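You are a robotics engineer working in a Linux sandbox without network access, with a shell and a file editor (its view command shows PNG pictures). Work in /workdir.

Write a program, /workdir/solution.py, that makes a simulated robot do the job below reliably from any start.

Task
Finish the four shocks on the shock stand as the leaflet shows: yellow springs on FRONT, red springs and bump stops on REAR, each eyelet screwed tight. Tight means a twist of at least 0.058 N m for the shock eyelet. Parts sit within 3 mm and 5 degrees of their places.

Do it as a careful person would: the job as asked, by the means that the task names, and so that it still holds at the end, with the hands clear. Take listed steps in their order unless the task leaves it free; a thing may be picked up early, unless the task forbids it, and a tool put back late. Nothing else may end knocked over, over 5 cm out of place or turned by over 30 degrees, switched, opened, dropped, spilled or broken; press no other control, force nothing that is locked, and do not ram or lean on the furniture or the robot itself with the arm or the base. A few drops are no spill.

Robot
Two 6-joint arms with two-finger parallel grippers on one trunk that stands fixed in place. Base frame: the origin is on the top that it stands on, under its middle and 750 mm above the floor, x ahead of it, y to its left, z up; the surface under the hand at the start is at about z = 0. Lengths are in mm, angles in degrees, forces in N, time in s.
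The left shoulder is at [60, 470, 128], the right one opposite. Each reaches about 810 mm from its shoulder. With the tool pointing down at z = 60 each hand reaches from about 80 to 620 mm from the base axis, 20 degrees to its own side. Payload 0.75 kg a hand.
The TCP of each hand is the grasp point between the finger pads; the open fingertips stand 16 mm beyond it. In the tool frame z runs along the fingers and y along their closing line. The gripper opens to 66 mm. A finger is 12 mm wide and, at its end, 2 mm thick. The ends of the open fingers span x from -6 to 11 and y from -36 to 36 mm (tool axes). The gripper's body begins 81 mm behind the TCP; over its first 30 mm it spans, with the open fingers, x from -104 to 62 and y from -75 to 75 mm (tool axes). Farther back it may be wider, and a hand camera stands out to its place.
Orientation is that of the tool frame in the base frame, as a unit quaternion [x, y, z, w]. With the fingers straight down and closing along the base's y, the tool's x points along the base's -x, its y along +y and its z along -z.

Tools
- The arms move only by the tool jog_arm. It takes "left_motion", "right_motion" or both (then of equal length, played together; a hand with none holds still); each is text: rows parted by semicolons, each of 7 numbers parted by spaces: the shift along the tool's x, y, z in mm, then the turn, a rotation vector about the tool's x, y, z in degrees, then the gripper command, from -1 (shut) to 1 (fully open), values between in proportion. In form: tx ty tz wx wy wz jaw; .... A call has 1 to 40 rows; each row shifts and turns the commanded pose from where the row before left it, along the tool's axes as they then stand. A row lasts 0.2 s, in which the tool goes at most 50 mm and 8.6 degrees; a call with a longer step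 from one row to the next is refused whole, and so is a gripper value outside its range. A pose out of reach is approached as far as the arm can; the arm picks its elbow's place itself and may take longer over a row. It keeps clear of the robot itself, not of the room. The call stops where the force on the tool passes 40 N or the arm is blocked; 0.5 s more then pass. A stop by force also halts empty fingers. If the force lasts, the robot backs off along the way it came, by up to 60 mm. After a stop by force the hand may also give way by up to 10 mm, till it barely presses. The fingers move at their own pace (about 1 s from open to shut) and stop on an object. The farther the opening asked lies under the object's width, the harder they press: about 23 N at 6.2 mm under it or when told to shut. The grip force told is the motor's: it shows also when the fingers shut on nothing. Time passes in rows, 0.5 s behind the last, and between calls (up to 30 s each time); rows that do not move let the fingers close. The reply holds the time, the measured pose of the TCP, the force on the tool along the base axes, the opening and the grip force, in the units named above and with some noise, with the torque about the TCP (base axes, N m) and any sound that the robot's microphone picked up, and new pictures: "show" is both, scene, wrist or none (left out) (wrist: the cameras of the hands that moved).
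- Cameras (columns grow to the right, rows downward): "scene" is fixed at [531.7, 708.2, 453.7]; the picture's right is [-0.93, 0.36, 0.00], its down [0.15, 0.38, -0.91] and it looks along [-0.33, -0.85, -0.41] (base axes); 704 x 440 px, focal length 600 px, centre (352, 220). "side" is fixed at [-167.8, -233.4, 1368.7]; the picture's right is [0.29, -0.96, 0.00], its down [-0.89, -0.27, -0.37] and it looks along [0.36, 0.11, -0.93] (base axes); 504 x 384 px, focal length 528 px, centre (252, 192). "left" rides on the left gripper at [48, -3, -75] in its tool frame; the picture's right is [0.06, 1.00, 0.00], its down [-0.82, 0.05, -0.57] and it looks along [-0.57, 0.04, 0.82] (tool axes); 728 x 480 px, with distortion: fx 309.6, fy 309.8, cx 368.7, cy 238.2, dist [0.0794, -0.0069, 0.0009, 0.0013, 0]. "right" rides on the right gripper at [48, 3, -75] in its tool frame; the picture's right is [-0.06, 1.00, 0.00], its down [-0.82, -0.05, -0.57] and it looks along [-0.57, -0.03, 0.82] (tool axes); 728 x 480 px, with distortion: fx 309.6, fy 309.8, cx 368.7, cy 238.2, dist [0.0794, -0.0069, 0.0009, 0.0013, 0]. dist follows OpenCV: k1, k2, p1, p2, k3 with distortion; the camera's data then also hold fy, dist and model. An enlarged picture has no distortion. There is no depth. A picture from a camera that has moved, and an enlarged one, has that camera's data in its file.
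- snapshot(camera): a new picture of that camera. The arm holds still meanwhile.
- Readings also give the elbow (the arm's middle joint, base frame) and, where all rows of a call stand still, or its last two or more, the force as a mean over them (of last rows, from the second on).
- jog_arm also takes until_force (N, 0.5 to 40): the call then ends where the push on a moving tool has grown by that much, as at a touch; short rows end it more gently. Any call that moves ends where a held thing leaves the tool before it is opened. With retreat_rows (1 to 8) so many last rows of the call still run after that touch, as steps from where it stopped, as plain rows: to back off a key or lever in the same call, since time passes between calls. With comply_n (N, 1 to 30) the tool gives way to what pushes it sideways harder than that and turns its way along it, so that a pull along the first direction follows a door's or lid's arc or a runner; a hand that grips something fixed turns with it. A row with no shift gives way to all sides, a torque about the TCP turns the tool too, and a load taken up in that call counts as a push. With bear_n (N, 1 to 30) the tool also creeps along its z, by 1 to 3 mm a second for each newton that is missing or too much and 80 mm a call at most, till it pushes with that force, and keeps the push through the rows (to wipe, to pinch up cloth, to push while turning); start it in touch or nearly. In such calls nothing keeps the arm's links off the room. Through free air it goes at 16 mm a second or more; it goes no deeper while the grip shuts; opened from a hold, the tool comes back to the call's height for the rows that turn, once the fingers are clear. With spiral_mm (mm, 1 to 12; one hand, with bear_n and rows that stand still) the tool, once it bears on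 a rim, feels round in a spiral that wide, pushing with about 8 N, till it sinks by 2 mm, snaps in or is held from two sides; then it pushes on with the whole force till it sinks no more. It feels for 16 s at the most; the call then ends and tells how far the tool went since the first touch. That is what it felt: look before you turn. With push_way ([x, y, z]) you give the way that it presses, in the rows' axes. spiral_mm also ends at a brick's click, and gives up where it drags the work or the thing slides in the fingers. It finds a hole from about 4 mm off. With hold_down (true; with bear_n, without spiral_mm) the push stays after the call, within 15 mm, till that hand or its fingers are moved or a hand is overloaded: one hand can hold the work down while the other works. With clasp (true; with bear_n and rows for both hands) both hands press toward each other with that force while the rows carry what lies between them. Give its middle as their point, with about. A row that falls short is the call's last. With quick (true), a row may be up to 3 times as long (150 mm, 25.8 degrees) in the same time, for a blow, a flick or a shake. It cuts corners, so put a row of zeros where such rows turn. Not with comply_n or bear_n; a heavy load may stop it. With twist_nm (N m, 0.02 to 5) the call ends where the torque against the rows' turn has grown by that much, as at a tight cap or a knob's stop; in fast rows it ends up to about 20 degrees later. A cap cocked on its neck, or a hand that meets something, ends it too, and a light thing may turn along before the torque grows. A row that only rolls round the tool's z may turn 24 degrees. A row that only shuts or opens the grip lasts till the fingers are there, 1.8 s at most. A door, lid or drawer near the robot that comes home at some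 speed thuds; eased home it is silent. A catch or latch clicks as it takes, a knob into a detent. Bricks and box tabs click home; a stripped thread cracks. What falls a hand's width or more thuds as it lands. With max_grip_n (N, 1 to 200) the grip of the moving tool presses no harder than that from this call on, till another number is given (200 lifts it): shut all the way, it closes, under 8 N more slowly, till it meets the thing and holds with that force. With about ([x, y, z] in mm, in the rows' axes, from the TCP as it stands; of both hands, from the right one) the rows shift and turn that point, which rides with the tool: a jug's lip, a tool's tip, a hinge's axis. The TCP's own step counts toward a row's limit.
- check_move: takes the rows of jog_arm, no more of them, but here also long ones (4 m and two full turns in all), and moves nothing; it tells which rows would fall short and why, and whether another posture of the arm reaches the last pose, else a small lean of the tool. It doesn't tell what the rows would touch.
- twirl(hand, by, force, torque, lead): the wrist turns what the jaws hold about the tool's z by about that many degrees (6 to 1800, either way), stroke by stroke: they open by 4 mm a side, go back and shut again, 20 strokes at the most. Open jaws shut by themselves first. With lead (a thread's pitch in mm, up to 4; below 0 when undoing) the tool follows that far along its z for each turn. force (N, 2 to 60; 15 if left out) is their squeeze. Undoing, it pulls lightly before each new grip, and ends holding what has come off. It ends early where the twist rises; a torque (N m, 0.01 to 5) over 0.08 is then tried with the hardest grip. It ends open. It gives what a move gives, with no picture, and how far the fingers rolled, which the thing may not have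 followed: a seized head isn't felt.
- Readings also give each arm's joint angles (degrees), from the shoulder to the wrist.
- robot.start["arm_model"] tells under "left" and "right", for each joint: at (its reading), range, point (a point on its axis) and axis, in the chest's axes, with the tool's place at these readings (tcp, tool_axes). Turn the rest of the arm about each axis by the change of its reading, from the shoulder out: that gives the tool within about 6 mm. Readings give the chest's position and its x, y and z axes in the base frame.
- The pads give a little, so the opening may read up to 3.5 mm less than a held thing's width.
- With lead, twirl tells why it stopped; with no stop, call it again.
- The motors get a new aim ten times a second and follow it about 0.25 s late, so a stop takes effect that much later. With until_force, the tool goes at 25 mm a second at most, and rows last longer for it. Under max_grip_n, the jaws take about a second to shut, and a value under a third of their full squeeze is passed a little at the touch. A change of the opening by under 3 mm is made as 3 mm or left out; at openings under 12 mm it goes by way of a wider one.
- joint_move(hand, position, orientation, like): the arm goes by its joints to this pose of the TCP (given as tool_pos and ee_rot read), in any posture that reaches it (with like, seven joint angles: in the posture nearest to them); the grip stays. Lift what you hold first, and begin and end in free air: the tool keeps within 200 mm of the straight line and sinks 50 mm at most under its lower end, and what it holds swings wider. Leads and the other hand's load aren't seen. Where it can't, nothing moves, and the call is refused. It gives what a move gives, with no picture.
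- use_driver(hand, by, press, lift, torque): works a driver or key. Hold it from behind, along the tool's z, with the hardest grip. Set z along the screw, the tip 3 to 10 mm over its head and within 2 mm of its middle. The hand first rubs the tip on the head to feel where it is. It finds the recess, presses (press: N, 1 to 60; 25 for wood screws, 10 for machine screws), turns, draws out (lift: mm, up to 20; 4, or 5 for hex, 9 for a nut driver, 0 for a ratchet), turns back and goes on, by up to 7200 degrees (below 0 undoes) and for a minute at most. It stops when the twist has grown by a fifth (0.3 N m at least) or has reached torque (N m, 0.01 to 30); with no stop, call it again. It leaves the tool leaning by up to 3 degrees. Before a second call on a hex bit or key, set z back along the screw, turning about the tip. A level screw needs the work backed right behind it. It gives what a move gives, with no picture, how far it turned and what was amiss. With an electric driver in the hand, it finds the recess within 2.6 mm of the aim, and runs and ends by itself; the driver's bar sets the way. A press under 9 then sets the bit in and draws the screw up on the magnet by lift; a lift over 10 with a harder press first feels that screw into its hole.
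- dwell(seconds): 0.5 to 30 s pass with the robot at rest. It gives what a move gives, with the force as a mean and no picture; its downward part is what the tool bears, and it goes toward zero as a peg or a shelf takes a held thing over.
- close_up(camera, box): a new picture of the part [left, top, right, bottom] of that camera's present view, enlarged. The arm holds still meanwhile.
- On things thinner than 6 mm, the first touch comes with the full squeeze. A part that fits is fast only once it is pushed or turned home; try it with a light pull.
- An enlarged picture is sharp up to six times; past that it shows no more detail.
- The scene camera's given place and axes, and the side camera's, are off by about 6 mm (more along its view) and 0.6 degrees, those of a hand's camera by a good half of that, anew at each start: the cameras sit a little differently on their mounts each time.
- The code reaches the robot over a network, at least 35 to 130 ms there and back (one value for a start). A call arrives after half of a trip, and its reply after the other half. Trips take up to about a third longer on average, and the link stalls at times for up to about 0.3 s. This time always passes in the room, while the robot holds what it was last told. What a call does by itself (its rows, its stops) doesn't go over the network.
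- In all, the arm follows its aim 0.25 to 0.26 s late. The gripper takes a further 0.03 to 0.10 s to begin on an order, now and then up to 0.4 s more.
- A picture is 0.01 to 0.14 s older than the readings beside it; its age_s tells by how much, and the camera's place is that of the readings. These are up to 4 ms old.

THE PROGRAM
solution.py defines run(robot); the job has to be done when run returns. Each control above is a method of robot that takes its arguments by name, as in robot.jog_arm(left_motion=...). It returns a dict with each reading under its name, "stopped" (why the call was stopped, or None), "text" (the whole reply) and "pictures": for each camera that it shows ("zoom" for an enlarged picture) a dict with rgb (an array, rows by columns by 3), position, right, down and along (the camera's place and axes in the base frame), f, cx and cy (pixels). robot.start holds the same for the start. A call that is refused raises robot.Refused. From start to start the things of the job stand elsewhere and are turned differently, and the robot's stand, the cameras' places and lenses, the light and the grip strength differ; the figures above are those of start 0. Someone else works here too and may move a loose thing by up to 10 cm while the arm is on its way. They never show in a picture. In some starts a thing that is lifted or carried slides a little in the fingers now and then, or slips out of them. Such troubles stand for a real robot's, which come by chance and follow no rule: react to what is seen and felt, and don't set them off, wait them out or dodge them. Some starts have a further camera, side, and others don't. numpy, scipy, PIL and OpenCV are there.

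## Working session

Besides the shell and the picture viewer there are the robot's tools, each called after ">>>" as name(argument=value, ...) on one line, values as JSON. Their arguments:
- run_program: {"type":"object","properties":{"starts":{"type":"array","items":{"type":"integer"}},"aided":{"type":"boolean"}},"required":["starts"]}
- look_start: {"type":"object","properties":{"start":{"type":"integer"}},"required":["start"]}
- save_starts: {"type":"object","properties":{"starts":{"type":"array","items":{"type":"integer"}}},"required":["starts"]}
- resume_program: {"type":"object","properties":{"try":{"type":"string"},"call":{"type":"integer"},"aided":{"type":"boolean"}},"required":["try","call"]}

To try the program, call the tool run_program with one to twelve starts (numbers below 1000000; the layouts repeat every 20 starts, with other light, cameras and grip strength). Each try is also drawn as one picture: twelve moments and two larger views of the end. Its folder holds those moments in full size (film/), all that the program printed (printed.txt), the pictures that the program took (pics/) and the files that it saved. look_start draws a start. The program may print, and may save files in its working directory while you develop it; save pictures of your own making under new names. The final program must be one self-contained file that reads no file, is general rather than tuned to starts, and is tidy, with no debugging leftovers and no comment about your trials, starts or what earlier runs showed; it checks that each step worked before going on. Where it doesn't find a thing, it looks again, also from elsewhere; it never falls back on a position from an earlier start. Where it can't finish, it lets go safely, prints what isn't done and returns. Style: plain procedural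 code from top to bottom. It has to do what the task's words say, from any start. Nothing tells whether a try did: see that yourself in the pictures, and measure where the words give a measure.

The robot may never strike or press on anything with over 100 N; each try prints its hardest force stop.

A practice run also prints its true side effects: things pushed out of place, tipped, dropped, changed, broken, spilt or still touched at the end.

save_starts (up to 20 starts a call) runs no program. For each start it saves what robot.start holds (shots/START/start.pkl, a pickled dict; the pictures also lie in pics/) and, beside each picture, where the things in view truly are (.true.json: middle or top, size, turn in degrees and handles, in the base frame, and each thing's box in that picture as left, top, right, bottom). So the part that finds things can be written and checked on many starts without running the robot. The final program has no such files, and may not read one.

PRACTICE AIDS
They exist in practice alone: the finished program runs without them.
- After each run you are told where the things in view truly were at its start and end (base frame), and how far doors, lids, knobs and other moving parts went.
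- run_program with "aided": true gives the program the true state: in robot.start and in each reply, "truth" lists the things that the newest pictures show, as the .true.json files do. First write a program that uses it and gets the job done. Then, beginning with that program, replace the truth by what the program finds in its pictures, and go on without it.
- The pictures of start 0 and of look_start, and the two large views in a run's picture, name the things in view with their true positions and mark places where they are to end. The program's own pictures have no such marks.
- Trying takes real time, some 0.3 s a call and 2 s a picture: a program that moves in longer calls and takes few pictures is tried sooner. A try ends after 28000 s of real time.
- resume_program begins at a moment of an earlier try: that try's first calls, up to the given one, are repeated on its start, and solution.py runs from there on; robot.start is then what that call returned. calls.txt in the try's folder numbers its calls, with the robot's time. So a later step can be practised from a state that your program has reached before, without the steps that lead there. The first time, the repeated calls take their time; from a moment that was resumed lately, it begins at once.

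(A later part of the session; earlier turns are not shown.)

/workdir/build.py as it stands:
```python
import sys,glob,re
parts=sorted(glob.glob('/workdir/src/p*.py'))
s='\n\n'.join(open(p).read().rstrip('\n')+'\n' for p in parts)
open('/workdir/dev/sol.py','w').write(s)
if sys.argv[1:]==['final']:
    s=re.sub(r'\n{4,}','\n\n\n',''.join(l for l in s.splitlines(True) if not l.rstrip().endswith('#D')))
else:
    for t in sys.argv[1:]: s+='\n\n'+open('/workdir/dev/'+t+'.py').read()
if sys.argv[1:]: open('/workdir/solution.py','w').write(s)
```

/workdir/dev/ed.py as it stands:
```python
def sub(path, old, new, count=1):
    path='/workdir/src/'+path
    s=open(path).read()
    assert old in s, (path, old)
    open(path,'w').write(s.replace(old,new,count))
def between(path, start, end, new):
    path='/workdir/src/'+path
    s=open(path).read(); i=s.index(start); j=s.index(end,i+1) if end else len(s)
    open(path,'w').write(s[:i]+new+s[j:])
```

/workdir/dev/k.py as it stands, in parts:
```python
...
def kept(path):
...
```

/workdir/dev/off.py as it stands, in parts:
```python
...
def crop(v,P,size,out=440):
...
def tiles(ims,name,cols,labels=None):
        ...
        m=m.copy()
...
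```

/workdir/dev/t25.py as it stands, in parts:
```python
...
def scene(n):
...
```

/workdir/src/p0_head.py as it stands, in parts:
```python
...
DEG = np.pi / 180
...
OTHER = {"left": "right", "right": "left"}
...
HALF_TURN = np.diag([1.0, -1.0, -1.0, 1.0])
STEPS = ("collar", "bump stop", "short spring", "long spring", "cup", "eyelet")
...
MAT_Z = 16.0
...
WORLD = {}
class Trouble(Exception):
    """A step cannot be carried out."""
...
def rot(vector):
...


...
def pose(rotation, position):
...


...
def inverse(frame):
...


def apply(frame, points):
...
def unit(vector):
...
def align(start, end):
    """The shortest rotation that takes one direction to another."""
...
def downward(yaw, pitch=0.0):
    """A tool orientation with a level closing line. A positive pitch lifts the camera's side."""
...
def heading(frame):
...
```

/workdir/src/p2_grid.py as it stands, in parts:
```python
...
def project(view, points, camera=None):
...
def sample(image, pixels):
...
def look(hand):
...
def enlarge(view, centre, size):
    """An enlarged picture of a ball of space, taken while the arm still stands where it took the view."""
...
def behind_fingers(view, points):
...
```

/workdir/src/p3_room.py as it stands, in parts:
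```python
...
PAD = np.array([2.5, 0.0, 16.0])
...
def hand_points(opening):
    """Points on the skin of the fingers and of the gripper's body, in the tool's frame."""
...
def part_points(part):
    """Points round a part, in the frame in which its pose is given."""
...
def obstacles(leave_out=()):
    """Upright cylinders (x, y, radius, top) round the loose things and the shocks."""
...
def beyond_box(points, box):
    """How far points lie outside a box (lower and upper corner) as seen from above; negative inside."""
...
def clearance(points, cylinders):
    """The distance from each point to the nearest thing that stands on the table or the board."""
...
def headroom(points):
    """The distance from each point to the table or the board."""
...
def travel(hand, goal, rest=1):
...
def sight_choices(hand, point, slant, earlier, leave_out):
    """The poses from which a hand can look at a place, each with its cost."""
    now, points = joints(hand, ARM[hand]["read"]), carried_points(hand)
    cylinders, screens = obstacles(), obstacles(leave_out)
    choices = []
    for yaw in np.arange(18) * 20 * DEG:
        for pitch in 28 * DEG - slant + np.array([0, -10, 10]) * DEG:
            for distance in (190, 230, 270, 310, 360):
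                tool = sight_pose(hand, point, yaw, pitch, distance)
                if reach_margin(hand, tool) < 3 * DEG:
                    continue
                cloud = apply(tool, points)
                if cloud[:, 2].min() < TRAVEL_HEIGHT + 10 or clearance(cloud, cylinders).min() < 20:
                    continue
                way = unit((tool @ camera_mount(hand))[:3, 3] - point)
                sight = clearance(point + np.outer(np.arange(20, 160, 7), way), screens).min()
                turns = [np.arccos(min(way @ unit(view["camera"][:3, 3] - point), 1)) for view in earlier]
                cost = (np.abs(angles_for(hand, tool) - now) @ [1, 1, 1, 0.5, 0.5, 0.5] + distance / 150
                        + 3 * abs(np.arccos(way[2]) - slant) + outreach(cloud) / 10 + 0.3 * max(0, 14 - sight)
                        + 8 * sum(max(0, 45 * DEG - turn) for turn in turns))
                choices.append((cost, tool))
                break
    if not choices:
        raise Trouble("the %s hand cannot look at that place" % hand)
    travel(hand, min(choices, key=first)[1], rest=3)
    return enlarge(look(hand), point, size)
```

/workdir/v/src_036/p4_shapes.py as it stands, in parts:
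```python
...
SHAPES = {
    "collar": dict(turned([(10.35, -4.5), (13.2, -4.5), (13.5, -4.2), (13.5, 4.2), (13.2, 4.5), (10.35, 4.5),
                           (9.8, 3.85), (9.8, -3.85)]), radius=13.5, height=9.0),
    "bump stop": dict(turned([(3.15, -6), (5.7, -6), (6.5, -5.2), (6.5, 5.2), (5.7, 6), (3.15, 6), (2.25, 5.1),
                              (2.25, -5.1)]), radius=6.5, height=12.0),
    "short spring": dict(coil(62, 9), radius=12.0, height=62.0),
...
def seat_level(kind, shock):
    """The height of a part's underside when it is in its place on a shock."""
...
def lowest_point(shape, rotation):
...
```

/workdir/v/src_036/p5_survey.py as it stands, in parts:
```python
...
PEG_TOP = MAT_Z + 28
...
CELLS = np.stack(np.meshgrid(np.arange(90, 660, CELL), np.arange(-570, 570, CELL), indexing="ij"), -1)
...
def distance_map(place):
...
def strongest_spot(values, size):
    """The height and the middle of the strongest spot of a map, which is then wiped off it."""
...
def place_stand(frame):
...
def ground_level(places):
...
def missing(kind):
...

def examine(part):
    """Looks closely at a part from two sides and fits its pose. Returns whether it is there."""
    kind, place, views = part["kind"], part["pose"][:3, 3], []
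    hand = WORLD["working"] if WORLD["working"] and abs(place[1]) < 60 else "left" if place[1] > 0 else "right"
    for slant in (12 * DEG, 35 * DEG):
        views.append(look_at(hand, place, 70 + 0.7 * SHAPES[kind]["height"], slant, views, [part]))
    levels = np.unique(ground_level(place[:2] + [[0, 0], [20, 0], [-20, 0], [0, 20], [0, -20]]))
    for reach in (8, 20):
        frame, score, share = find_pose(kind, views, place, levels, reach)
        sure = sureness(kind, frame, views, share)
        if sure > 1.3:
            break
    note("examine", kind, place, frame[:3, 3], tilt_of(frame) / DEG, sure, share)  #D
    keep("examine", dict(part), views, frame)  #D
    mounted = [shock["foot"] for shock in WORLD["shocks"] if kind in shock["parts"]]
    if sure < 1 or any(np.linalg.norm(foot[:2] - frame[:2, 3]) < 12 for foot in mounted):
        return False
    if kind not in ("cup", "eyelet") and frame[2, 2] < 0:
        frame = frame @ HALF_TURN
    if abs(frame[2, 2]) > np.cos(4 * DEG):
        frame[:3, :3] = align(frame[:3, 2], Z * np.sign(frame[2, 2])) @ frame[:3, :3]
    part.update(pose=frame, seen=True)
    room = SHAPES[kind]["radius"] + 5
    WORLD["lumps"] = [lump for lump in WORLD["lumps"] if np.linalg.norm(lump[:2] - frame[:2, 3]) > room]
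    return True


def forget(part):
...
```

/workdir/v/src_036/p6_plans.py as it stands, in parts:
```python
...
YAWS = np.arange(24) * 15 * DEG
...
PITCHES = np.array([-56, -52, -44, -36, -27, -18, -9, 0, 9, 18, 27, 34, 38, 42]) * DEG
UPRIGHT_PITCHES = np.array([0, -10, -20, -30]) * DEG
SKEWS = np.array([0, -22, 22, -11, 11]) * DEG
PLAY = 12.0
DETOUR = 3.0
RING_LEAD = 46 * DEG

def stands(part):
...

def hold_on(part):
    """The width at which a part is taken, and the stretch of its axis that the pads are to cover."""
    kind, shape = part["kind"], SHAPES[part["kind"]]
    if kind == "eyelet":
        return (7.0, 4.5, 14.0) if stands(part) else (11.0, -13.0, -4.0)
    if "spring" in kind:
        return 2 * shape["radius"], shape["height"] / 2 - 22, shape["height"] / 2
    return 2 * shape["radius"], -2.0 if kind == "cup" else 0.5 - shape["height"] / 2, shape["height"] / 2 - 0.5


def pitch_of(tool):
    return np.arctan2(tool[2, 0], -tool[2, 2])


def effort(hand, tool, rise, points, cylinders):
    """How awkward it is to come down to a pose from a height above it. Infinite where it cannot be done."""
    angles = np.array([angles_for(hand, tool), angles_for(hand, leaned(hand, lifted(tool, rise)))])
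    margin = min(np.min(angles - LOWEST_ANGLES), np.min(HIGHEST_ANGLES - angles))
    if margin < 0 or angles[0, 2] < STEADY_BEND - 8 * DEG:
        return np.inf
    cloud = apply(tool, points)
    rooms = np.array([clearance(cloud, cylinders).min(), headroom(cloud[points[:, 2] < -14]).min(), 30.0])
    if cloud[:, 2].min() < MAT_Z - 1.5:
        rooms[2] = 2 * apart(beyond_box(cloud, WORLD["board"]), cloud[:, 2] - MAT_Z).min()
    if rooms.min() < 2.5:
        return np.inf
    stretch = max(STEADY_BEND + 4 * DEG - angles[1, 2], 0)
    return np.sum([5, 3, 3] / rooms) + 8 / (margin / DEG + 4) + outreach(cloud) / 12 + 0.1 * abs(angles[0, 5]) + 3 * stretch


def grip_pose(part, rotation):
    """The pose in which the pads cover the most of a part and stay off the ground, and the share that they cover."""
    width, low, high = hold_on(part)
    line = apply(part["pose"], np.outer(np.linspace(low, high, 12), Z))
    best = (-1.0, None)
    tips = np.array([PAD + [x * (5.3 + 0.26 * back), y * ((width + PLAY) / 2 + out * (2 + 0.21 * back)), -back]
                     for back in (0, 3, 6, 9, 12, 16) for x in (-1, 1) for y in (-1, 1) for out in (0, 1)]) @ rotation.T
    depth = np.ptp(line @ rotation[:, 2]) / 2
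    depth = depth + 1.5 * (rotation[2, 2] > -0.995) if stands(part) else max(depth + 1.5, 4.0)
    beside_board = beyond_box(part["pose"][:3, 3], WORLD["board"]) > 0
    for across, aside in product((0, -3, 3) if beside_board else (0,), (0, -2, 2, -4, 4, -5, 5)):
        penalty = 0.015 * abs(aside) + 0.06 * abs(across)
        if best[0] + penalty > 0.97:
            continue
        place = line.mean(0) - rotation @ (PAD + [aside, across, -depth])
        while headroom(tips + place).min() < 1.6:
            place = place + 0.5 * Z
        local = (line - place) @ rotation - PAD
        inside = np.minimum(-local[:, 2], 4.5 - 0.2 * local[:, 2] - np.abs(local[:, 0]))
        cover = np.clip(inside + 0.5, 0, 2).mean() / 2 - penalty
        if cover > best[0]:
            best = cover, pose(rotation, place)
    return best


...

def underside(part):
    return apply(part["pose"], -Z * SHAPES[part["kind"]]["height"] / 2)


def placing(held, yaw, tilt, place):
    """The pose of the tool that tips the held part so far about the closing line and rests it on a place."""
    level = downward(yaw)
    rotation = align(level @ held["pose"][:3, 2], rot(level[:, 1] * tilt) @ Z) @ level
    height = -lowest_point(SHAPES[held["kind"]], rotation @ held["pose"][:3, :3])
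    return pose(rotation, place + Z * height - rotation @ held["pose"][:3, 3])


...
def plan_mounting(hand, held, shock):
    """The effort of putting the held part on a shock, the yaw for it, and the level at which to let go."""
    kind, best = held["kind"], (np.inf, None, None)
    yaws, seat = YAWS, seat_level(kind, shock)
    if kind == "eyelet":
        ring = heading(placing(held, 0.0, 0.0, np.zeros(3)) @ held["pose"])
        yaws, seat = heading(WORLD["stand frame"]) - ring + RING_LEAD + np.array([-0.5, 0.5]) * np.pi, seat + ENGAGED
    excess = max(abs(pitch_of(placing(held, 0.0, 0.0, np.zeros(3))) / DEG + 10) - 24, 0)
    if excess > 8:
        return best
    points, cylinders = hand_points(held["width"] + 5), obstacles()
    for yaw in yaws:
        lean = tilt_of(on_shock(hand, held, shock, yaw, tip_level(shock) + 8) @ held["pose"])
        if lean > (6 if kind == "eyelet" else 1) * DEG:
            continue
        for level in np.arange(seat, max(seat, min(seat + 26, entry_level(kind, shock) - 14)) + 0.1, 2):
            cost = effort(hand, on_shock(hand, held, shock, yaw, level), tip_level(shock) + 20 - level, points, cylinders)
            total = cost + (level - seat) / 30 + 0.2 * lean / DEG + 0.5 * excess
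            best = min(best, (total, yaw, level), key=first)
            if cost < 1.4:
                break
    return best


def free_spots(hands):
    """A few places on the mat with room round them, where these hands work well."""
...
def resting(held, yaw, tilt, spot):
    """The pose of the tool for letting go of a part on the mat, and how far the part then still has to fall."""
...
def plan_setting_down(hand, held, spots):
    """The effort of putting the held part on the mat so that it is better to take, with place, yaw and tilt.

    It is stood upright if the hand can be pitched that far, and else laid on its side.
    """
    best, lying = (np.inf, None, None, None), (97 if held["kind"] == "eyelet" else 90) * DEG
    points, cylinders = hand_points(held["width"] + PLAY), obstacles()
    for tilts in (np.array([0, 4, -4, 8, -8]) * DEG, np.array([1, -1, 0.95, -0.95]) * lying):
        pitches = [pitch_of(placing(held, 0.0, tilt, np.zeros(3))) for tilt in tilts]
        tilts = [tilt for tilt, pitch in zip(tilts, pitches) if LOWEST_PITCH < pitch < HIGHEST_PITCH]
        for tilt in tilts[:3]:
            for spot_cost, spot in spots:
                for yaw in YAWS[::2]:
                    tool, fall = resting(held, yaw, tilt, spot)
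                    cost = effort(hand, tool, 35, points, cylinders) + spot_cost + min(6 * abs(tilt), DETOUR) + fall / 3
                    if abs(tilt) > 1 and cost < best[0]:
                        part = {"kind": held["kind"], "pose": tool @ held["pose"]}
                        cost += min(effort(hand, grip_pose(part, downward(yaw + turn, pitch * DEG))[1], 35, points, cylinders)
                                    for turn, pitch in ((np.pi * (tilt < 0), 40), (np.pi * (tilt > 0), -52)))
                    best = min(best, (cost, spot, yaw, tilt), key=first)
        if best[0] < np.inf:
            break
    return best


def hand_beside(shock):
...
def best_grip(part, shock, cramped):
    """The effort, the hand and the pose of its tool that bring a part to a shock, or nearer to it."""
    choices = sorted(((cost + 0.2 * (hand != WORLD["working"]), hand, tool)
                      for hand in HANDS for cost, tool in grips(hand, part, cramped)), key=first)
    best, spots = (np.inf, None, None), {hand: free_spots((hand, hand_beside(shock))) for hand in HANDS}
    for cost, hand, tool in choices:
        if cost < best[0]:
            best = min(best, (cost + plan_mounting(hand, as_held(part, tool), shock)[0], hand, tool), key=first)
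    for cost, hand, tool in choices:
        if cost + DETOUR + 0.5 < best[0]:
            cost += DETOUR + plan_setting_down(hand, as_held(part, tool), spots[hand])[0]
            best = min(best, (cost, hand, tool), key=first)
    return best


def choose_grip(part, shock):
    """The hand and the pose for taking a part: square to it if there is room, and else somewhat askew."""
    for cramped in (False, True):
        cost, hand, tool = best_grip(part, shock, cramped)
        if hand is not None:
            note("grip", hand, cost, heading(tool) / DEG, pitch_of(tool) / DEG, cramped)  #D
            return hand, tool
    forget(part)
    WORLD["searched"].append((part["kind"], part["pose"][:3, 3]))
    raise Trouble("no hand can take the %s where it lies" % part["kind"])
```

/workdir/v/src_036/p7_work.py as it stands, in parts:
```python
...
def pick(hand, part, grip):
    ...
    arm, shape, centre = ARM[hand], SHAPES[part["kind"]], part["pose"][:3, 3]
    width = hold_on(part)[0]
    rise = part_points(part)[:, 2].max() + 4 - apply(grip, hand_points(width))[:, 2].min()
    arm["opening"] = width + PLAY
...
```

```bash
cd /workdir && cat > /tmp/p2.py <<'E'
import sys; sys.path.insert(0,'/workdir/dev')
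from ed import *
between('p3_room.py','''    if not choices:
        raise Trouble("the %s hand cannot look''',None,'''    return choices


def look_at(hand, point, size, slant, earlier=(), leave_out=()):
    """An enlarged picture of a place, slanted so far from above and from another side than the earlier views.

    The other hand takes it if this one cannot.
    """
    for looking in (hand, OTHER[hand]):
        choices = sight_choices(looking, point, slant, earlier, leave_out)
        if choices:
            travel(looking, min(choices, key=first)[1], rest=3)
            return enlarge(look(looking), point, size)
    raise Trouble("neither hand can look at that place")
''')

# ---- survey: pegs, candidates out of sight
sub('p5_survey.py','''def examine(part):''','''def small_pegs(part, views):
    """Upright cylinders round the empty pegs next to a part, which close views show as beige spots on the mat."""
    outline = apply(part["pose"], SHAPES[part["kind"]]["curves"][:, :3])[:, :2]
    near = (distance_map(part["pose"][:3, 3]) < 36) & (ground_level(CELLS) == MAT_Z)
    near[near] = (np.linalg.norm(CELLS[near][:, None] - outline, axis=2).min(1) > 6.5) \\
        & (beyond_box(CELLS[near], WORLD["board"]) < -6) & (beyond_box(CELLS[near], WORLD["stand"]) > 3)
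    beige, pegs = np.zeros(near.shape), []
    if near.sum() > 100:
        points = np.c_[CELLS[near], np.full(near.sum(), MAT_Z + 4)]
        colours = np.log(np.array([sample(view["rgb"], project(view, points)) for view in views]) + 12.0)
        warmth = colours[..., 0] - colours[..., 2]
        beige[near] = np.min(warmth - np.median(warmth, 1, keepdims=True), 0)
    while beige.max() > 0.15:
        pegs.append([*strongest_spot(beige, 3)[1], 1.8, MAT_Z + 7])
    return pegs


def examine(part):''')
E
python3 /tmp/p2.py && python3 build.py && cat > dev/t51.py <<'E'
from k import *
ims=[];labs=[];n=0
for f in sorted(glob.glob('/workdir/runs/%s_start*/kept/*examine.pkl'%sys.argv[1])):
    part,vs,frame=kept(f); place_stand(WORLD['stand frame']); part=dict(part,pose=frame)
    if part['kind'] not in sys.argv[2].split(','): continue
    n+=1; pegs=small_pegs(part,vs)
    if pegs and min(np.linalg.norm(np.array(pegs)[:,:2]-frame[:2,3],axis=1))<float(sys.argv[3]):
        v=vs[0]; im,M=crop(v,frame[:3,3],75,150); im=im.copy()
        for p in pegs:
            u=project(v,np.array([p[0],p[1],20.]))@M[:,:2].T+M[:,2]; cv2.circle(im,(int(u[0]),int(u[1])),6,(255,0,255),1,cv2.LINE_AA)
        ims.append(im); labs.append(f.split('/')[-3][:3]+'/'+f.split('/')[-3][-2:]+' '+f.split('/')[-1][:4])
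print(n,len(ims)); tiles(ims[:60],'a',10,labs[:60])
E
python3 dev/t51.py '03[1-6]' 'eyelet,bump stop' 99
```

```text
173 50
```

View /workdir/v/a.png

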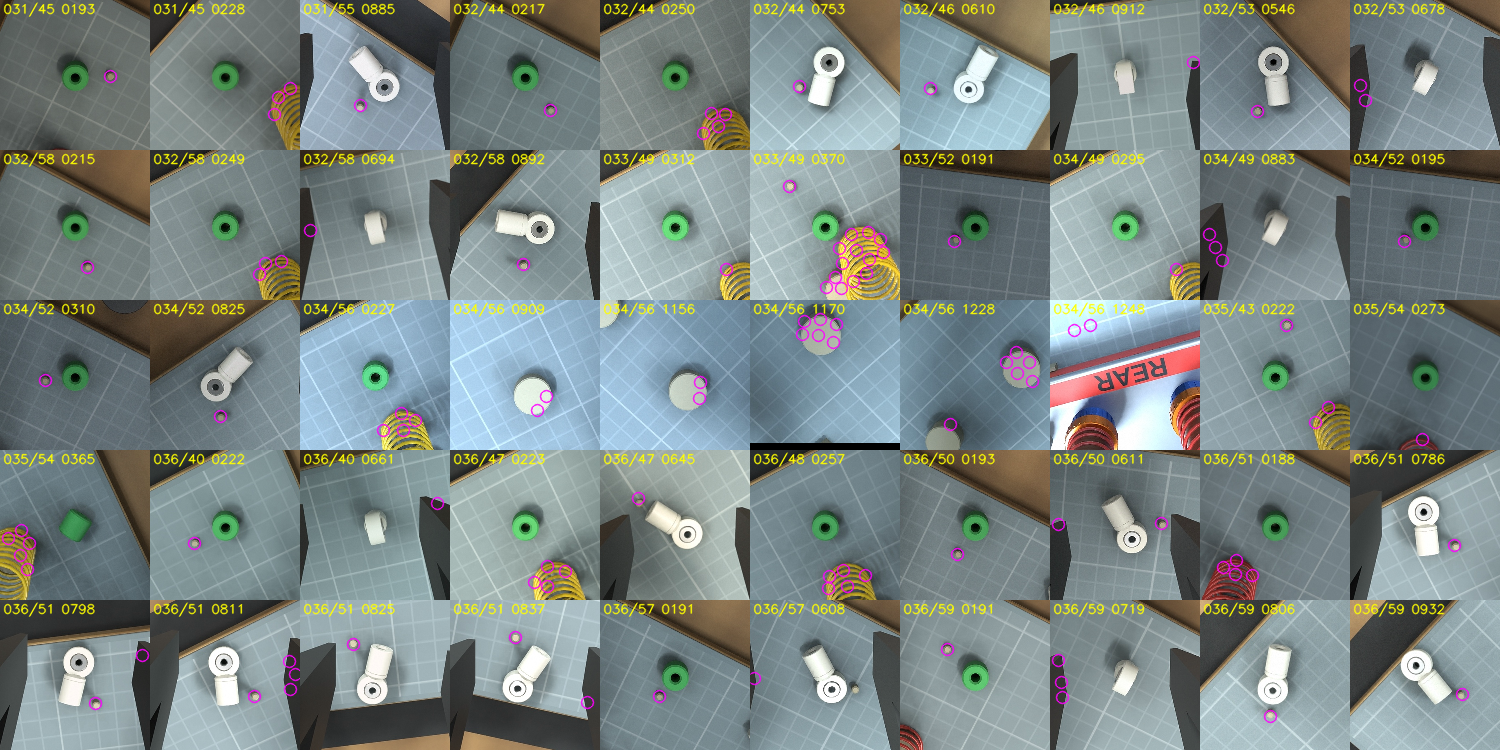

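```bash
cd /workdir && cat > /tmp/p3.py <<'E'
import sys; sys.path.insert(0,'/workdir/dev')
from ed import *
between('p5_survey.py','def small_pegs(','def examine(','''def small_pegs(part, views):
    """Upright cylinders round the empty pegs next to a part, which close views show as beige spots on the mat."""
    centre, pegs = part["pose"][:3, 3], []
    near = distance_map(centre) < 36
    points = np.c_[CELLS[near], np.full(near.sum(), MAT_Z + 4)]
    beige = np.where((beyond_box(points, WORLD["board"]) < -6) & (beyond_box(points, WORLD["stand"]) > 3), 1.0, 0.0)
    for view in views:
        pixels = project(view, points)
        outline = cv2.convexHull(np.float32(project(view, centre + 1.12 * (part_points(part) - centre))))
        hidden = behind_fingers(view, points) | [cv2.pointPolygonTest(outline, tuple(at), False) > 0 for at in pixels]
        warmth = np.log(sample(view["rgb"], pixels) + 12.0) @ [1, 0, -1]
        beige = np.minimum(beige, (warmth - np.percentile(warmth, 25)) * ~hidden)
    values = np.zeros(near.shape)
    values[near] = beige
    while values.max() > 0.15:
        pegs.append([*strongest_spot(values, 3)[1], 1.8, MAT_Z + 7])
    return pegs


''')
sub('p5_survey.py','''    part.update(pose=frame, seen=True)
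''','''    part.update(pose=frame, seen=True)
    part["pegs"] = small_pegs(part, views)
''')
sub('p5_survey.py','''    for slant in (12 * DEG, 35 * DEG):
        views.append(look_at(hand, place, 70 + 0.7 * SHAPES[kind]["height"], slant, views, [part]))
''','''    for slant in (12 * DEG, 35 * DEG):
        views.append(look_at(hand, place, 70 + 0.7 * SHAPES[kind]["height"], slant, views, [part]))
''')
E
python3 /tmp/p3.py && python3 build.py && sed -i 's/ims\[:60\],.a.,10,labs\[:60\]/ims[:70],"a",10,labs[:70]/' dev/t51.py && python3 dev/t51.py '03[1-6]' 'eyelet,bump stop,collar,cup,short spring,long spring' 24
```

```text
562 65
```

View /workdir/v/a.png

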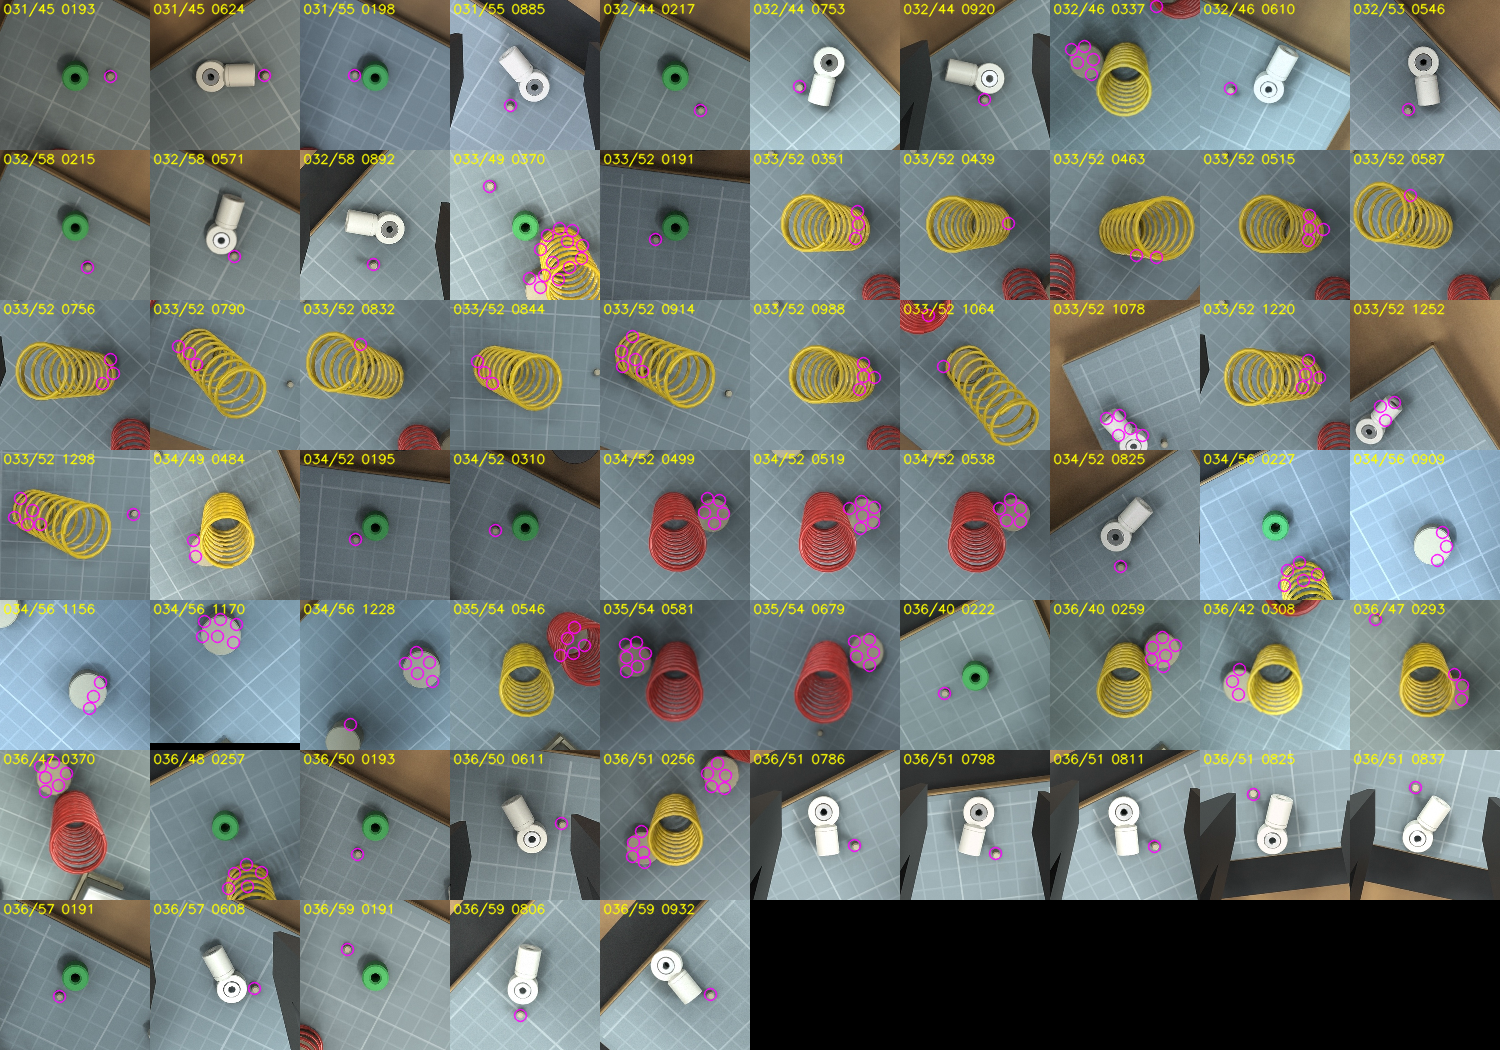

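```bash
cd /workdir && cat > /tmp/p4.py <<'E'
import sys; sys.path.insert(0,'/workdir/dev')
from ed import *
f='p6_plans.py'
sub(f,'SKEWS = np.array([0, -22, 22, -11, 11]) * DEG','SWERVES = np.array([0, -22, 22]) * DEG\nCANTS = np.array([0, -11, 11, -22, 22, -40, 40]) * DEG')
sub(f,'PLAY = 12.0\n','PLAY = 12.0\nLEAST_ROOM = 2.5\n')
between(f,'def hold_on(','def pitch_of(','''def is_endwise(part, rotation=np.eye(3)):
    """Whether a tool so turned closes along a part's axis."""
    return abs(part["pose"][:3, 2] @ rotation[:3, 1]) > 0.7


def hold_on(part, rotation):
    """The width at which a tool so turned takes a part, and the ends of the line in it that the pads are to cover."""
    kind, shape = part["kind"], SHAPES[part["kind"]]
    half, width = shape["height"] / 2, 2 * shape["radius"]
    if is_endwise(part, rotation):
        return shape["height"], part["pose"][:3, 3] + np.outer([-4.5, 4.5], np.cross(Z, part["pose"][:3, 2]))
    if kind == "eyelet":
        width, low, high = (7.0, 4.5, 14.0) if stands(part) else (11.0, -13.0, -4.0)
    elif "spring" in kind:
        low, high = half - 22, half
    else:
        low, high = -2.0 if kind == "cup" else 0.5 - half, half - 0.5
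    return width, apply(part["pose"], np.outer([low, high], Z))


''')
sub(f,'if rooms.min() < 2.5:','if rooms.min() < LEAST_ROOM:')
between(f,'def grip_pose(','def underside(','''def grip_pose(part, rotation, cylinders):
    """The share of a part that the pads can cover while they keep clear of all else, and the tool's pose for it."""
    width, ends = hold_on(part, rotation)
    line = np.linspace(*ends, 12)
    tips = np.array([PAD + [x * (5.3 + 0.26 * back), y * ((width + PLAY) / 2 + out * (2 + 0.21 * back)), -back]
                     for back in (0, 3, 6, 9, 12, 16, 20) for x in (-1, 0, 1) for y in (-1, 1) for out in (0, 1)])
    tips, depth = tips @ rotation.T, np.ptp(line @ rotation[:, 2]) / 2
    depth = depth + 1.5 * (rotation[2, 2] > -0.995) if stands(part) else max(depth + 1.5, 4.0)
    best = (0.0, pose(rotation, line[0]))
    for across, aside in product((0, -3, 3), (0, -2, 2, -4, 4, -5, 5)):
        penalty = 0.015 * abs(aside) + 0.06 * abs(across)
        if best[0] + penalty > 0.97:
            continue
        place = line.mean(0) - rotation @ (PAD + [aside, across, -depth])
        while headroom(tips + place).min() < 1.6:
            place = place + 0.5 * Z
        local = (line - place) @ rotation - PAD
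        inside = np.minimum(-local[:, 2], 4.5 - 0.2 * local[:, 2] - np.abs(local[:, 0]))
        cover = np.clip(inside + 0.5, 0, 2).mean() / 2 - penalty
        if cover > best[0] and clearance(tips + place, cylinders).min() > LEAST_ROOM:
            best = cover, pose(rotation, place)
    return best


def approaches(part, cramped):
    """The turns of the tool in which a part may be taken, each with the cost of its being pitched or askew."""
    frame = part["pose"]
    if part["kind"] == "eyelet" and stands(part):
        yaws, pitches = heading(frame) + np.array([0, np.pi]), UPRIGHT_PITCHES[:3]
    else:
        yaws = YAWS if abs(frame[2, 2]) > 0.97 else np.arctan2(frame[1, 2], frame[0, 2]) + np.array([0, np.pi])
        pitches = UPRIGHT_PITCHES if stands(part) else PITCHES
    angles = list(product(yaws, pitches, [0], [0]))
    if cramped:
        angles = list(product(yaws, PITCHES, SWERVES if len(yaws) == 2 else [0], CANTS))
        if abs(frame[2, 2]) < 0.3 and "spring" not in part["kind"]:
            angles += product(yaws + np.pi / 2, PITCHES[3:-3], [0], [0])
    return [(rot(downward(yaw)[:, 0] * cant) @ downward(yaw + swerve, pitch), np.abs([pitch, swerve, cant]) @ [0.5, 4, 4])
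            for yaw, pitch, swerve, cant in angles]


def grips(part, cramped):
    """For each hand and each angle between fingers and part, the best way to take it: effort, hand and tool's pose."""
    frame, best = part["pose"], {}
    cylinders = np.vstack([obstacles([part]), *part.get("pegs", [])])
    ends = [frame, frame @ HALF_TURN] if "spring" in part["kind"] and frame[2, 2] < 0.3 else [frame]
    for end, (rotation, cost) in product(ends, approaches(part, cramped)):
        cover, tool = grip_pose(dict(part, pose=end), rotation, cylinders)
        if cover < 0.15:
            continue
        for failed in part["failed grips"]:
            cost += 2.0 * (np.abs(failed[:3, :3] - rotation).max() < 0.3) + (abs(failed[:3, 1] @ rotation[:, 1]) > 0.99)
        slant = round(np.arctan2(*(end[:3, 2] @ rotation)[[0, 2]]) / (4 * DEG))
        points = hand_points(hold_on(part, rotation)[0] + PLAY)
        for hand in HANDS:
            total = cost + 0.25 / cover + effort(hand, tool, 35, points, cylinders) + 0.2 * (hand != WORLD["working"])
            key = hand, slant, is_endwise(part, rotation)
            if total < best.get(key, (np.inf,))[0]:
                best[key] = total, hand, tool
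    return sorted(best.values(), key=first)


def as_held(part, tool):
    """The part in the tool's frame, once the fingers have closed on it."""
    frame = inverse(tool) @ part["pose"]
    upward = PAD - frame[:3, 3] if "spring" in part["kind"] else -Z
    if part["kind"] not in ("cup", "eyelet") and frame[:3, 2] @ upward < 0:
        frame = frame @ HALF_TURN
    axis = unit(frame[:3, 2] * (Y if is_endwise(part, tool) else X + Z))
    return {"kind": part["kind"], "pose": pose(align(frame[:3, 2], axis) @ frame[:3, :3], frame[:3, 3] * (X + Z)),
            "width": hold_on(part, tool)[0]}


''')
sub(f,'''    level = downward(yaw)
    rotation = align(level @ held["pose"][:3, 2], rot(level[:, 1] * tilt) @ Z) @ level
''','''    rotation = downward(yaw)
    if not is_endwise(held):
        rotation = align(rotation @ held["pose"][:3, 2], rot(rotation[:, 1] * tilt) @ Z) @ rotation
''')
sub(f,'    if excess > 8:\n','    if excess > 8 or is_endwise(held):\n')
sub(f,'''                        cost += min(effort(hand, grip_pose(part, downward(yaw + turn, pitch * DEG))[1], 35, points, cylinders)
                                    for turn, pitch in ((np.pi * (tilt < 0), 40), (np.pi * (tilt > 0), -52)))
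''','''                        regrips = downward(yaw + np.pi * (tilt < 0), 40 * DEG), downward(yaw + np.pi * (tilt > 0), -52 * DEG)
                        cost += min(effort(hand, grip_pose(part, regrip, cylinders)[1], 35, points, cylinders)
                                    for regrip in regrips)
''')
sub(f,'''    choices = sorted(((cost + 0.2 * (hand != WORLD["working"]), hand, tool)
                      for hand in HANDS for cost, tool in grips(hand, part, cramped)), key=first)
    best, spots = (np.inf, None, None), {hand: free_spots((hand, hand_beside(shock))) for hand in HANDS}
''','''    choices, best = grips(part, cramped), (np.inf, None, None)
    spots = {hand: free_spots((hand, hand_beside(shock))) for hand in HANDS}
''')
sub(f,'''square to it if there is room, and else somewhat askew."""
    for cramped in (False, True):''','''square to it if there is room, and else askew or by its ends."""
    for cramped in (len(part["failed grips"]) > 1, True):''')
sub('p7_work.py','width = hold_on(part)[0]','width = hold_on(part, grip)[0]')
E
python3 /tmp/p4.py && python3 build.py && cat dev/t25.py
```

```text
from off import *
cv2.setNumThreads(1)
import os
def scene(n):
    V,off=load(RUNS[n]+'/survey2.pkl'); b,M,T,c=pickle.load(open('/workdir/v/m%d.pkl'%n,'rb'))
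    if os.path.exists('/workdir/v/parts%d.pkl'%n): parts=pickle.load(open('/workdir/v/parts%d.pkl'%n,'rb'))
    else:
        odd=[(p,vs) for p,vs in close(n) if p['kind']!='shock']; parts=[]
        for p in WORLD['parts']:
            f=p['pose']; t=p['truth']
            if t['tilt']!=0 or p['kind']=='eyelet':
                m=[vs for q,vs in odd if np.allclose(q['pose'],f)]
                if m and len(m[0])==2:
                    for v in m[0]:
                        if v['cx']%1==0 or 1: pass
                    f=find_pose(p['kind'],m[0],f[:3,3],levels_at(f[:3,3]),5)[0]
                    if p['kind'] not in('cup','eyelet') and f[2,2]<0: f=f@HALF_TURN
                else: f=f@pose(rot(Z*np.random.rand()*3),[0,0,0])
            parts.append({'kind':p['kind'],'pose':f,'strength':1})
        for d in (-276,276):
            for x in (0,-80):
                if sum(p['kind']=='eyelet' for p in parts)<4 and not any(p['kind']=='eyelet' and np.linalg.norm(p['pose'][:2,3]-c-[x,d])<30 for p in parts): parts.append({'kind':'eyelet','pose':pose(rot(Z*np.random.rand()*3),[*c+[x,d],30.2]),'strength':1})
        pickle.dump(parts,open('/workdir/v/parts%d.pkl'%n,'wb'))
    WORLD.update(board=(b[0]+1.3,b[1]-1.3),parts=parts,lumps=[[*c+[80,d],10,PEG_TOP] for d in(-218,-160,160,218) if min(np.linalg.norm(p['pose'][:2,3]-c-[80,d]) for p in parts)>10],working=None,shocks=[{"kind": "REAR" if a < 0 else "FRONT", "along": a, "parts": {}} for a in SHOCK_PLACES])
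    WORLD.update(pegs=[p['pose'][:2,3] for p in parts if p['kind'] not in('cup','collar')],leaflet=(c[0]+175,c[1]-230,c[1]+230))
    for p in parts: p['failed grips']=[]
    place_stand(shift([*c,STAND_Z]))
if __name__=='__main__':
  for n in map(int,sys.argv[1:]):
    scene(n); out=[]; t0=time.time()
    for kind in STEPS:
        for shock in sorted(missing(kind),key=lambda s:s['foot'][1]):
            ps=[p for p in WORLD['parts'] if p['kind']==kind]
            if not ps: shock['parts'][kind]=seat_level(kind,shock); continue
            part=min(ps,key=lambda p:p['pose'][1,3]); txt=''; tl=tilt_of(part['pose'])/DEG
            for i in range(4):
                try: hand,grip=choose_grip(part,shock)
                except Trouble as e: txt+=' FAIL %s'%part['pose'][:3,3].round(); forget(part); break
                WORLD['working']=hand; held=as_held(part,grip); forget(part); cost,yaw,rel=plan_mounting(hand,held,shock); txt+=' %s%d'%(hand[0],round(pitch_of(grip)/DEG))
                if yaw is not None: txt+='>M%.1f/%d'%(cost,rel-seat_level(kind,shock)); break
                cost,spot,yaw,tilt_=plan_setting_down(hand,held,free_spots((hand,hand_beside(shock)))); T=placing(held,yaw,tilt_,spot)
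                txt+='>S%.1f(%d,%d t%d p%d)'%(cost,*spot[:2],round(tilt_/DEG),round(pitch_of(T)/DEG)); f=T@held['pose']
                if abs(tilt_)<1: f[:3,:3]=align(f[:3,2],Z)@f[:3,:3]; f[2,3]=MAT_Z+SHAPES[kind]['height']/2
                part={'kind':kind,'pose':f,'strength':np.inf,'failed grips':[]}; WORLD['parts'].append(part)
            shock['parts'][kind]=seat_level(kind,shock); out+=['%s%s%s'%(kind[:3],'[%d]'%tl if tl>5 else '',txt)] if tl>5 or 'S' in txt or 'FAIL' in txt or cost>2.6 else []
    print(n,'%.0fs'%(time.time()-t0),'; '.join(out))
```

```bash
cd /workdir && cat > /tmp/p5.py <<'E'
import sys; sys.path.insert(0,'/workdir/dev')
from ed import *
f='p6_plans.py'
sub(f,'best = (0.0, pose(rotation, line[0]))','best = (-1.0, None)')
sub(f,'''        cover = np.clip(inside + 0.5, 0, 2).mean() / 2 - penalty
        if cover > best[0] and clearance(tips + place, cylinders).min() > LEAST_ROOM:
''','''        cover = np.clip(inside + 0.5, 0, 2).mean() / 2 * (clearance(tips + place, cylinders).min() > LEAST_ROOM) - penalty
        if cover > best[0]:
''')
E
python3 /tmp/p5.py && python3 build.py && cat > dev/t52.py <<'E'
from t25 import *
rng=np.random.default_rng(int(sys.argv[1])); mode=sys.argv[3]; kinds=sys.argv[4:]
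for trial in range(int(sys.argv[2])):
    n=int(rng.integers(20,40)); scene(n); kind=kinds[trial%len(kinds)].replace('_',' '); sh=SHAPES[kind]
    for k in STEPS[:STEPS.index(kind)]:
        for s in missing(k): s['parts'][k]=seat_level(k,s)
        for p in [p for p in WORLD['parts'] if p['kind']==k]:
            forget(p)
            if 'spring' in k: WORLD['lumps'].append([*p['pose'][:2,3],10,PEG_TOP])
    shock=missing(kind)[rng.integers(len(missing(kind)))]; c=WORLD['stand frame'][:2,3]; pegs=[]
    while True:
        xy=c+[rng.uniform(-190,190),rng.uniform(-360,360)]
        yaw=rng.uniform(0,6.3) if rng.random()<0.5 or mode=='peg' else rng.integers(4)*np.pi/2+rng.normal()*0.1
        R=rot(Z*yaw)@rot(X*(97 if kind=='eyelet' else 90 if 'spring' in kind or kind=='bump stop' else 180*rng.integers(2))*DEG)
        if kind=='collar': R=np.eye(3)
        part={'kind':kind,'pose':pose(R,[*xy,ground_level(xy)-lowest_point(sh,R)]),'failed grips':[],'strength':1}
        pts=apply(part['pose'],sh['curves'][:,:3]); room=clearance(pts,obstacles()).min()
        if room<0.3 or len(set(ground_level(pts[:,:2])))>1: continue
        d={'stand':beyond_box(pts,WORLD['stand']).min(),'board':beyond_box(pts,WORLD['board']).min()}
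        if mode=='peg':
            pp=c+[rng.choice([-80,0]),rng.choice([-276,276])]; a=rng.uniform(0,6.3); xy=pp+rng.uniform(12,24)*np.array([np.cos(a),np.sin(a)]); part['pose'][:,3]=[*xy,16-lowest_point(sh,R),1]
            WORLD['parts']=[p for p in WORLD['parts'] if np.linalg.norm(p['pose'][:2,3]-pp)>30]
            room=np.linalg.norm(apply(part['pose'],sh['curves'][:,:3])[:,:2]-pp,axis=1).min()-1.8
            part['pegs']=[[*pp,1.8,23]]
            if room>2.5 and abs(beyond_box(xy,WORLD['board']))>15: break
        elif 0.2<d[mode]<(2 if trial%2 else 9): room=d[mode]; break
    WORLD['parts'].append(part); txt=''; t0=time.time(); ax=np.arctan2(R[1,2],R[0,2])/DEG
    for i in range(6):
        try: hand,grip=choose_grip(part,shock)
        except Trouble as e: txt+=' FAIL'; break
        WORLD['working']=hand; held=as_held(part,grip); forget(part); cost,yaw,rel=plan_mounting(hand,held,shock); txt+=' %s%d'%(hand[0],round(pitch_of(grip)/DEG))+('E' if is_endwise(held) else '')+('c%d'%round(np.arcsin(grip[2,1])/DEG) if abs(grip[2,1])>0.05 else '')
        if yaw is not None: txt+='>M'; break
        cost,spot,yaw,tilt=plan_setting_down(hand,held,free_spots((hand,hand_beside(shock))))
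        if spot is None: txt+=' NOSPOT'; break
        part={'kind':kind,'pose':resting(held,yaw,tilt,spot)[0]@held['pose'],'failed grips':[],'strength':1}
        if is_endwise(held):
            a=part['pose'][:3,2]; part['pose'][:3,:3]=rot(Z*(np.arctan2(a[1],a[0])+np.pi/2))@rot(X*(97 if kind=='eyelet' else 90)*DEG)
        elif abs(tilt)<1: part['pose'][:3,:3]=align(part['pose'][:3,2],Z)@part['pose'][:3,:3]
        part['pose'][2,3]=MAT_Z-lowest_point(sh,part['pose'][:3,:3])
        WORLD['parts'].append(part); txt+='>D%d'%round(tilt/DEG)
    print(n,kind,(xy-c).round().astype(int),'ax %d room %.0f'%(ax,room),txt,'%.0fs'%(time.time()-t0),flush=True)
E
(timeout 560 python3 dev/t52.py 1 24 stand bump_stop eyelet short_spring > /tmp/a.txt 2>&1 &) ; timeout 560 python3 dev/t52.py 2 14 peg eyelet > /tmp/b.txt 2>&1; sleep 20; cat /tmp/a.txt /tmp/b.txt
```

```text
29 bump stop [ 51 -86] ax -88 room 8  r18E>D0 l-9>D-86 l34>D0 l-10>M 25s
23 eyelet [-47  89] ax -76 room 2  l-18E>D0 r0>D97 r38>D4 r-20>M 18s
29 short spring [-72  23] ax -131 room 8  r34>D0 l-10>M 16s
31 bump stop [-45  86] ax -107 room 1  l-18E>D0 r-9>D-86 r34>D0 r0>M 25s
35 eyelet [  52 -128] ax -17 room 3  r18>D97 r38>D4 r-20>M 11s
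24 short spring [  48 -137] ax -90 room 2  l-27c-37>D-4 l0>M 18s
22 bump stop [ 47  17] ax -58 room 3  r27>D8 r0>M 10s
28 eyelet [ 45  87] ax 75 room 0  l18E>D0 l38>D4 l-10>M 14s
28 short spring [-55  22] ax -86 room 6  l17c37>D0 l0>M 21s
Traceback (most recent call last):
  File "/workdir/dev/t52.py", line 29, in <module>
    try: hand,grip=choose_grip(part,shock)
                   ~~~~~~~~~~~^^^^^^^^^^^^
  File "/workdir/dev/sol.py", line 1680, in choose_grip
    WORLD["searched"].append((part["kind"], part["pose"][:3, 3]))
    ~~~~~^^^^^^^^^^^^
KeyError: 'searched'
36 eyelet [   5  288] ax 126 room 6  l18>D-97 l-56>D-8 l-10>M 15s
31 eyelet [-17 285] ax 66 room 12  l0>D-97 l-52>D-8 l-10>M 24s
38 eyelet [  17  263] ax 34 room 14  l38>D4 l0>M 13s
39 eyelet [ -73 -254] ax -51 room 10  r-52>D-4 r0>M 12s
30 eyelet [-71 260] ax -127 room 11  l38>D4 l-10>M 11s
21 eyelet [  -5 -293] ax -53 room 7  r42>D0 l-10>M 1s
25 eyelet [ -91 -284] ax -27 room 3  r34>D8 l-10>M 4s
21 eyelet [-23 275] ax 86 room 14  l0>D-97 l38>D4 r-10>M 23s
36 eyelet [  19 -285] ax -74 room 9  r-27>D-97 r38>D4 l0>M 23s
21 eyelet [  17 -278] ax -50 room 5  r0E>D0 r34>D8 r0>M 14s
25 eyelet [   9 -264] ax 98 room 4  r-56>D-4 r-10>M 9s
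35 eyelet [-68 274] ax -98 room 5  l34>D8 l-10>M 7s
27 eyelet [   9 -269] ax 108 room 5  r0>D-97 r-56>D-4 l-10>M 17s
20 eyelet [  17  292] ax 78 room 8  l9>D-97 l38>D4 l-10>M 28s
```

```bash
cd /workdir && sed -i "s/WORLD.update(pegs=/WORLD.update(searched=[],pegs=/" dev/t25.py && (timeout 570 python3 dev/t52.py 3 30 stand bump_stop long_spring eyelet short_spring cup > /tmp/a.txt 2>&1 &) ; timeout 570 python3 dev/t52.py 4 30 board bump_stop long_spring eyelet short_spring cup > /tmp/b.txt 2>&1; sleep 5; cat /tmp/a.txt; echo; cat /tmp/b.txt
```

```text
36 bump stop [ 45  59] ax 69 room 1  l18E>D0 r-9>D-90 r38>D0 r0>M 30s
38 long spring [ -20 -158] ax 86 room 0  r38>D0 r-10>M 9s
26 eyelet [-52  27] ax -160 room 1  r34>D8 r-10>M 4s
31 short spring [-21 132] ax 0 room 0  l-9>D-86 l-44>D0 l0>M 17s
22 cup [  55  100] ax 0 room 6  l-20>M 1s
38 bump stop [-20 127] ax 177 room 0  l-18E>D0 l34>D0 l-10>M 18s
32 long spring [   8 -141] ax -169 room 5  r34c22>D0 r0>M 18s
23 eyelet [-52 110] ax 173 room 1  l38>D4 l-10>M 3s
23 short spring [-56 -67] ax -100 room 4  r-56>D0 l-20>M 4s
37 cup [-51  67] ax 169 room 2  FAIL 39s
27 bump stop [-47 110] ax 86 room 5  r9E>D0 r38>D0 r0>M 17s
30 long spring [ 75  27] ax -179 room 2  l0>D90 r34>D0 r-10>M 26s
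21 eyelet [-11 132] ax -3 room 4  l-18E>D0 l38>D4 l-10>M 15s
27 short spring [ 68 -96] ax -146 room 1  r9>D86 r-52>D0 r-10>M 17s
36 cup [  44  137] ax 96 room 5  l-52>D-90 l42>D0 l-10>M 14s
23 bump stop [ 45  53] ax 125 room 1  FAIL 6s
28 long spring [ -29 -152] ax 124 room 2  r9>D86 r34>D0 r-10>M 19s
31 eyelet [-52  96] ax -178 room 1  l34>D8 l-10>M 4s
22 short spring [-64 -53] ax 59 room 3  r-18>D-86 r38>D0 r0>M 21s
29 cup [  21 -135] ax 143 room 2  r-56>D-90 r-52>D0 l0>M 16s
32 bump stop [ 46 -72] ax 0 room 4  r27>D8 r0>M 5s
32 long spring [ 51 -54] ax 85 room 1  r21c-37>D0 r0>M 18s
32 eyelet [48 -3] ax 83 room 5  r9E>D0 r0>D97 r38>D4 r0>M 16s
35 short spring [ 50  27] ax 86 room 2  l-27c-37>D-4 l0>M 14s
20 cup [ 57 -84] ax 0 room 8  r-30>M 1s
28 bump stop [-39 126] ax 96 room 0  l27>D8 r0>M 6s
37 long spring [  78  104] ax 150 room 4  l9>D-86 r-52>D0 r-20>M 26s
29 eyelet [  38  129] ax -174 room 1  l0>D-97 l38>D4 r0>M 21s
21 short spring [ 54   9] ax 88 room 6  l-27c-37>D-4 l0>M 17s
25 cup [ 51 -68] ax 151 room 2  r-52>D-90 r38>D0 r0>M 11s

34 bump stop [ 156    3] ax -80 room 9  r-44>D-8 r-20>M 4s
33 long spring [-179  290] ax -5 room 1  l27>D8 l-30>M 5s
34 eyelet [-156   75] ax 99 room 7  l0E>D0 l38>D4 l-10>M 21s
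27 short spring [-173   16] ax -175 room 1  r-44>D-4 r-10>M 16s
22 cup [  56 -330] ax 0 room 6  r0>M 2s
36 bump stop [ 148  293] ax 137 room 0  l4c-10>D-90 r38>D0 r0>M 32s
33 long spring [  53  349] ax -83 room 1  l0>D86 l34>D0 l-20>M 25s
24 eyelet [ 149 -212] ax 79 room 2  r0E>D0 r34>D8 r-20>M 22s
26 short spring [ 152 -330] ax 160 room 1  r27>D8 r-20>M 12s
32 cup [ 154 -160] ax 0 room 1  r0>M 2s
37 bump stop [ 133 -317] ax 88 room 1  r0>D90 r38>D0 r0>M 19s
37 long spring [ 179 -176] ax 5 room 1  r-18>D-86 r-44>D0 r-20>M 18s
34 eyelet [ 157  147] ax 179 room 3  l-18>D-97 l38>D4 r-10>M 20s
32 short spring [-172 -171] ax 3 room 2  r27>D8 r-20>M 10s
31 cup [ 157 -268] ax -27 room 4  FAIL 60s
27 bump stop [ 148 -166] ax 82 room 1  r0E>D0 r38>D0 r0>M 24s
23 long spring [  81 -349] ax 83 room 0  r0>D86 r-44>D0 r-10>M 24s
24 eyelet [-82 323] ax 19 room 2  FAIL 14s
37 short spring [ 174  215] ax -172 room 3  l0>D86 l38>D0 l0>M 13s
39 cup [ 121 -323] ax -62 room 1  r-56>D-90 r-52>D0 r-10>M 16s
31 bump stop [150 -89] ax 153 room 2  r-18>D-90 l34>D0 l-10>M 32s
28 long spring [-143  346] ax -104 room 1  l34>D0 l-20>M 22s
39 eyelet [-164  211] ax 143 room 9  l0>D-97 l38>D4 l-10>M 19s
36 short spring [-166  143] ax -62 room 1  l0>D-86 l34>D0 l0>M 19s
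36 cup [  82 -330] ax 0 room 7  r-20>M 2s
25 bump stop [ 150  150] ax -52 room 2  FAIL 13s
32 long spring [-149 -350] ax -107 room 4  r27>D8 r0>M 1s
20 eyelet [ 155 -193] ax 177 room 1  r34>D8 r-10>M 5s
21 short spring [ 174    2] ax -174 room 4  l-44>D-4 l0>M 3s
33 cup [ 154 -243] ax 0 room 1  r-20>M 2s
```

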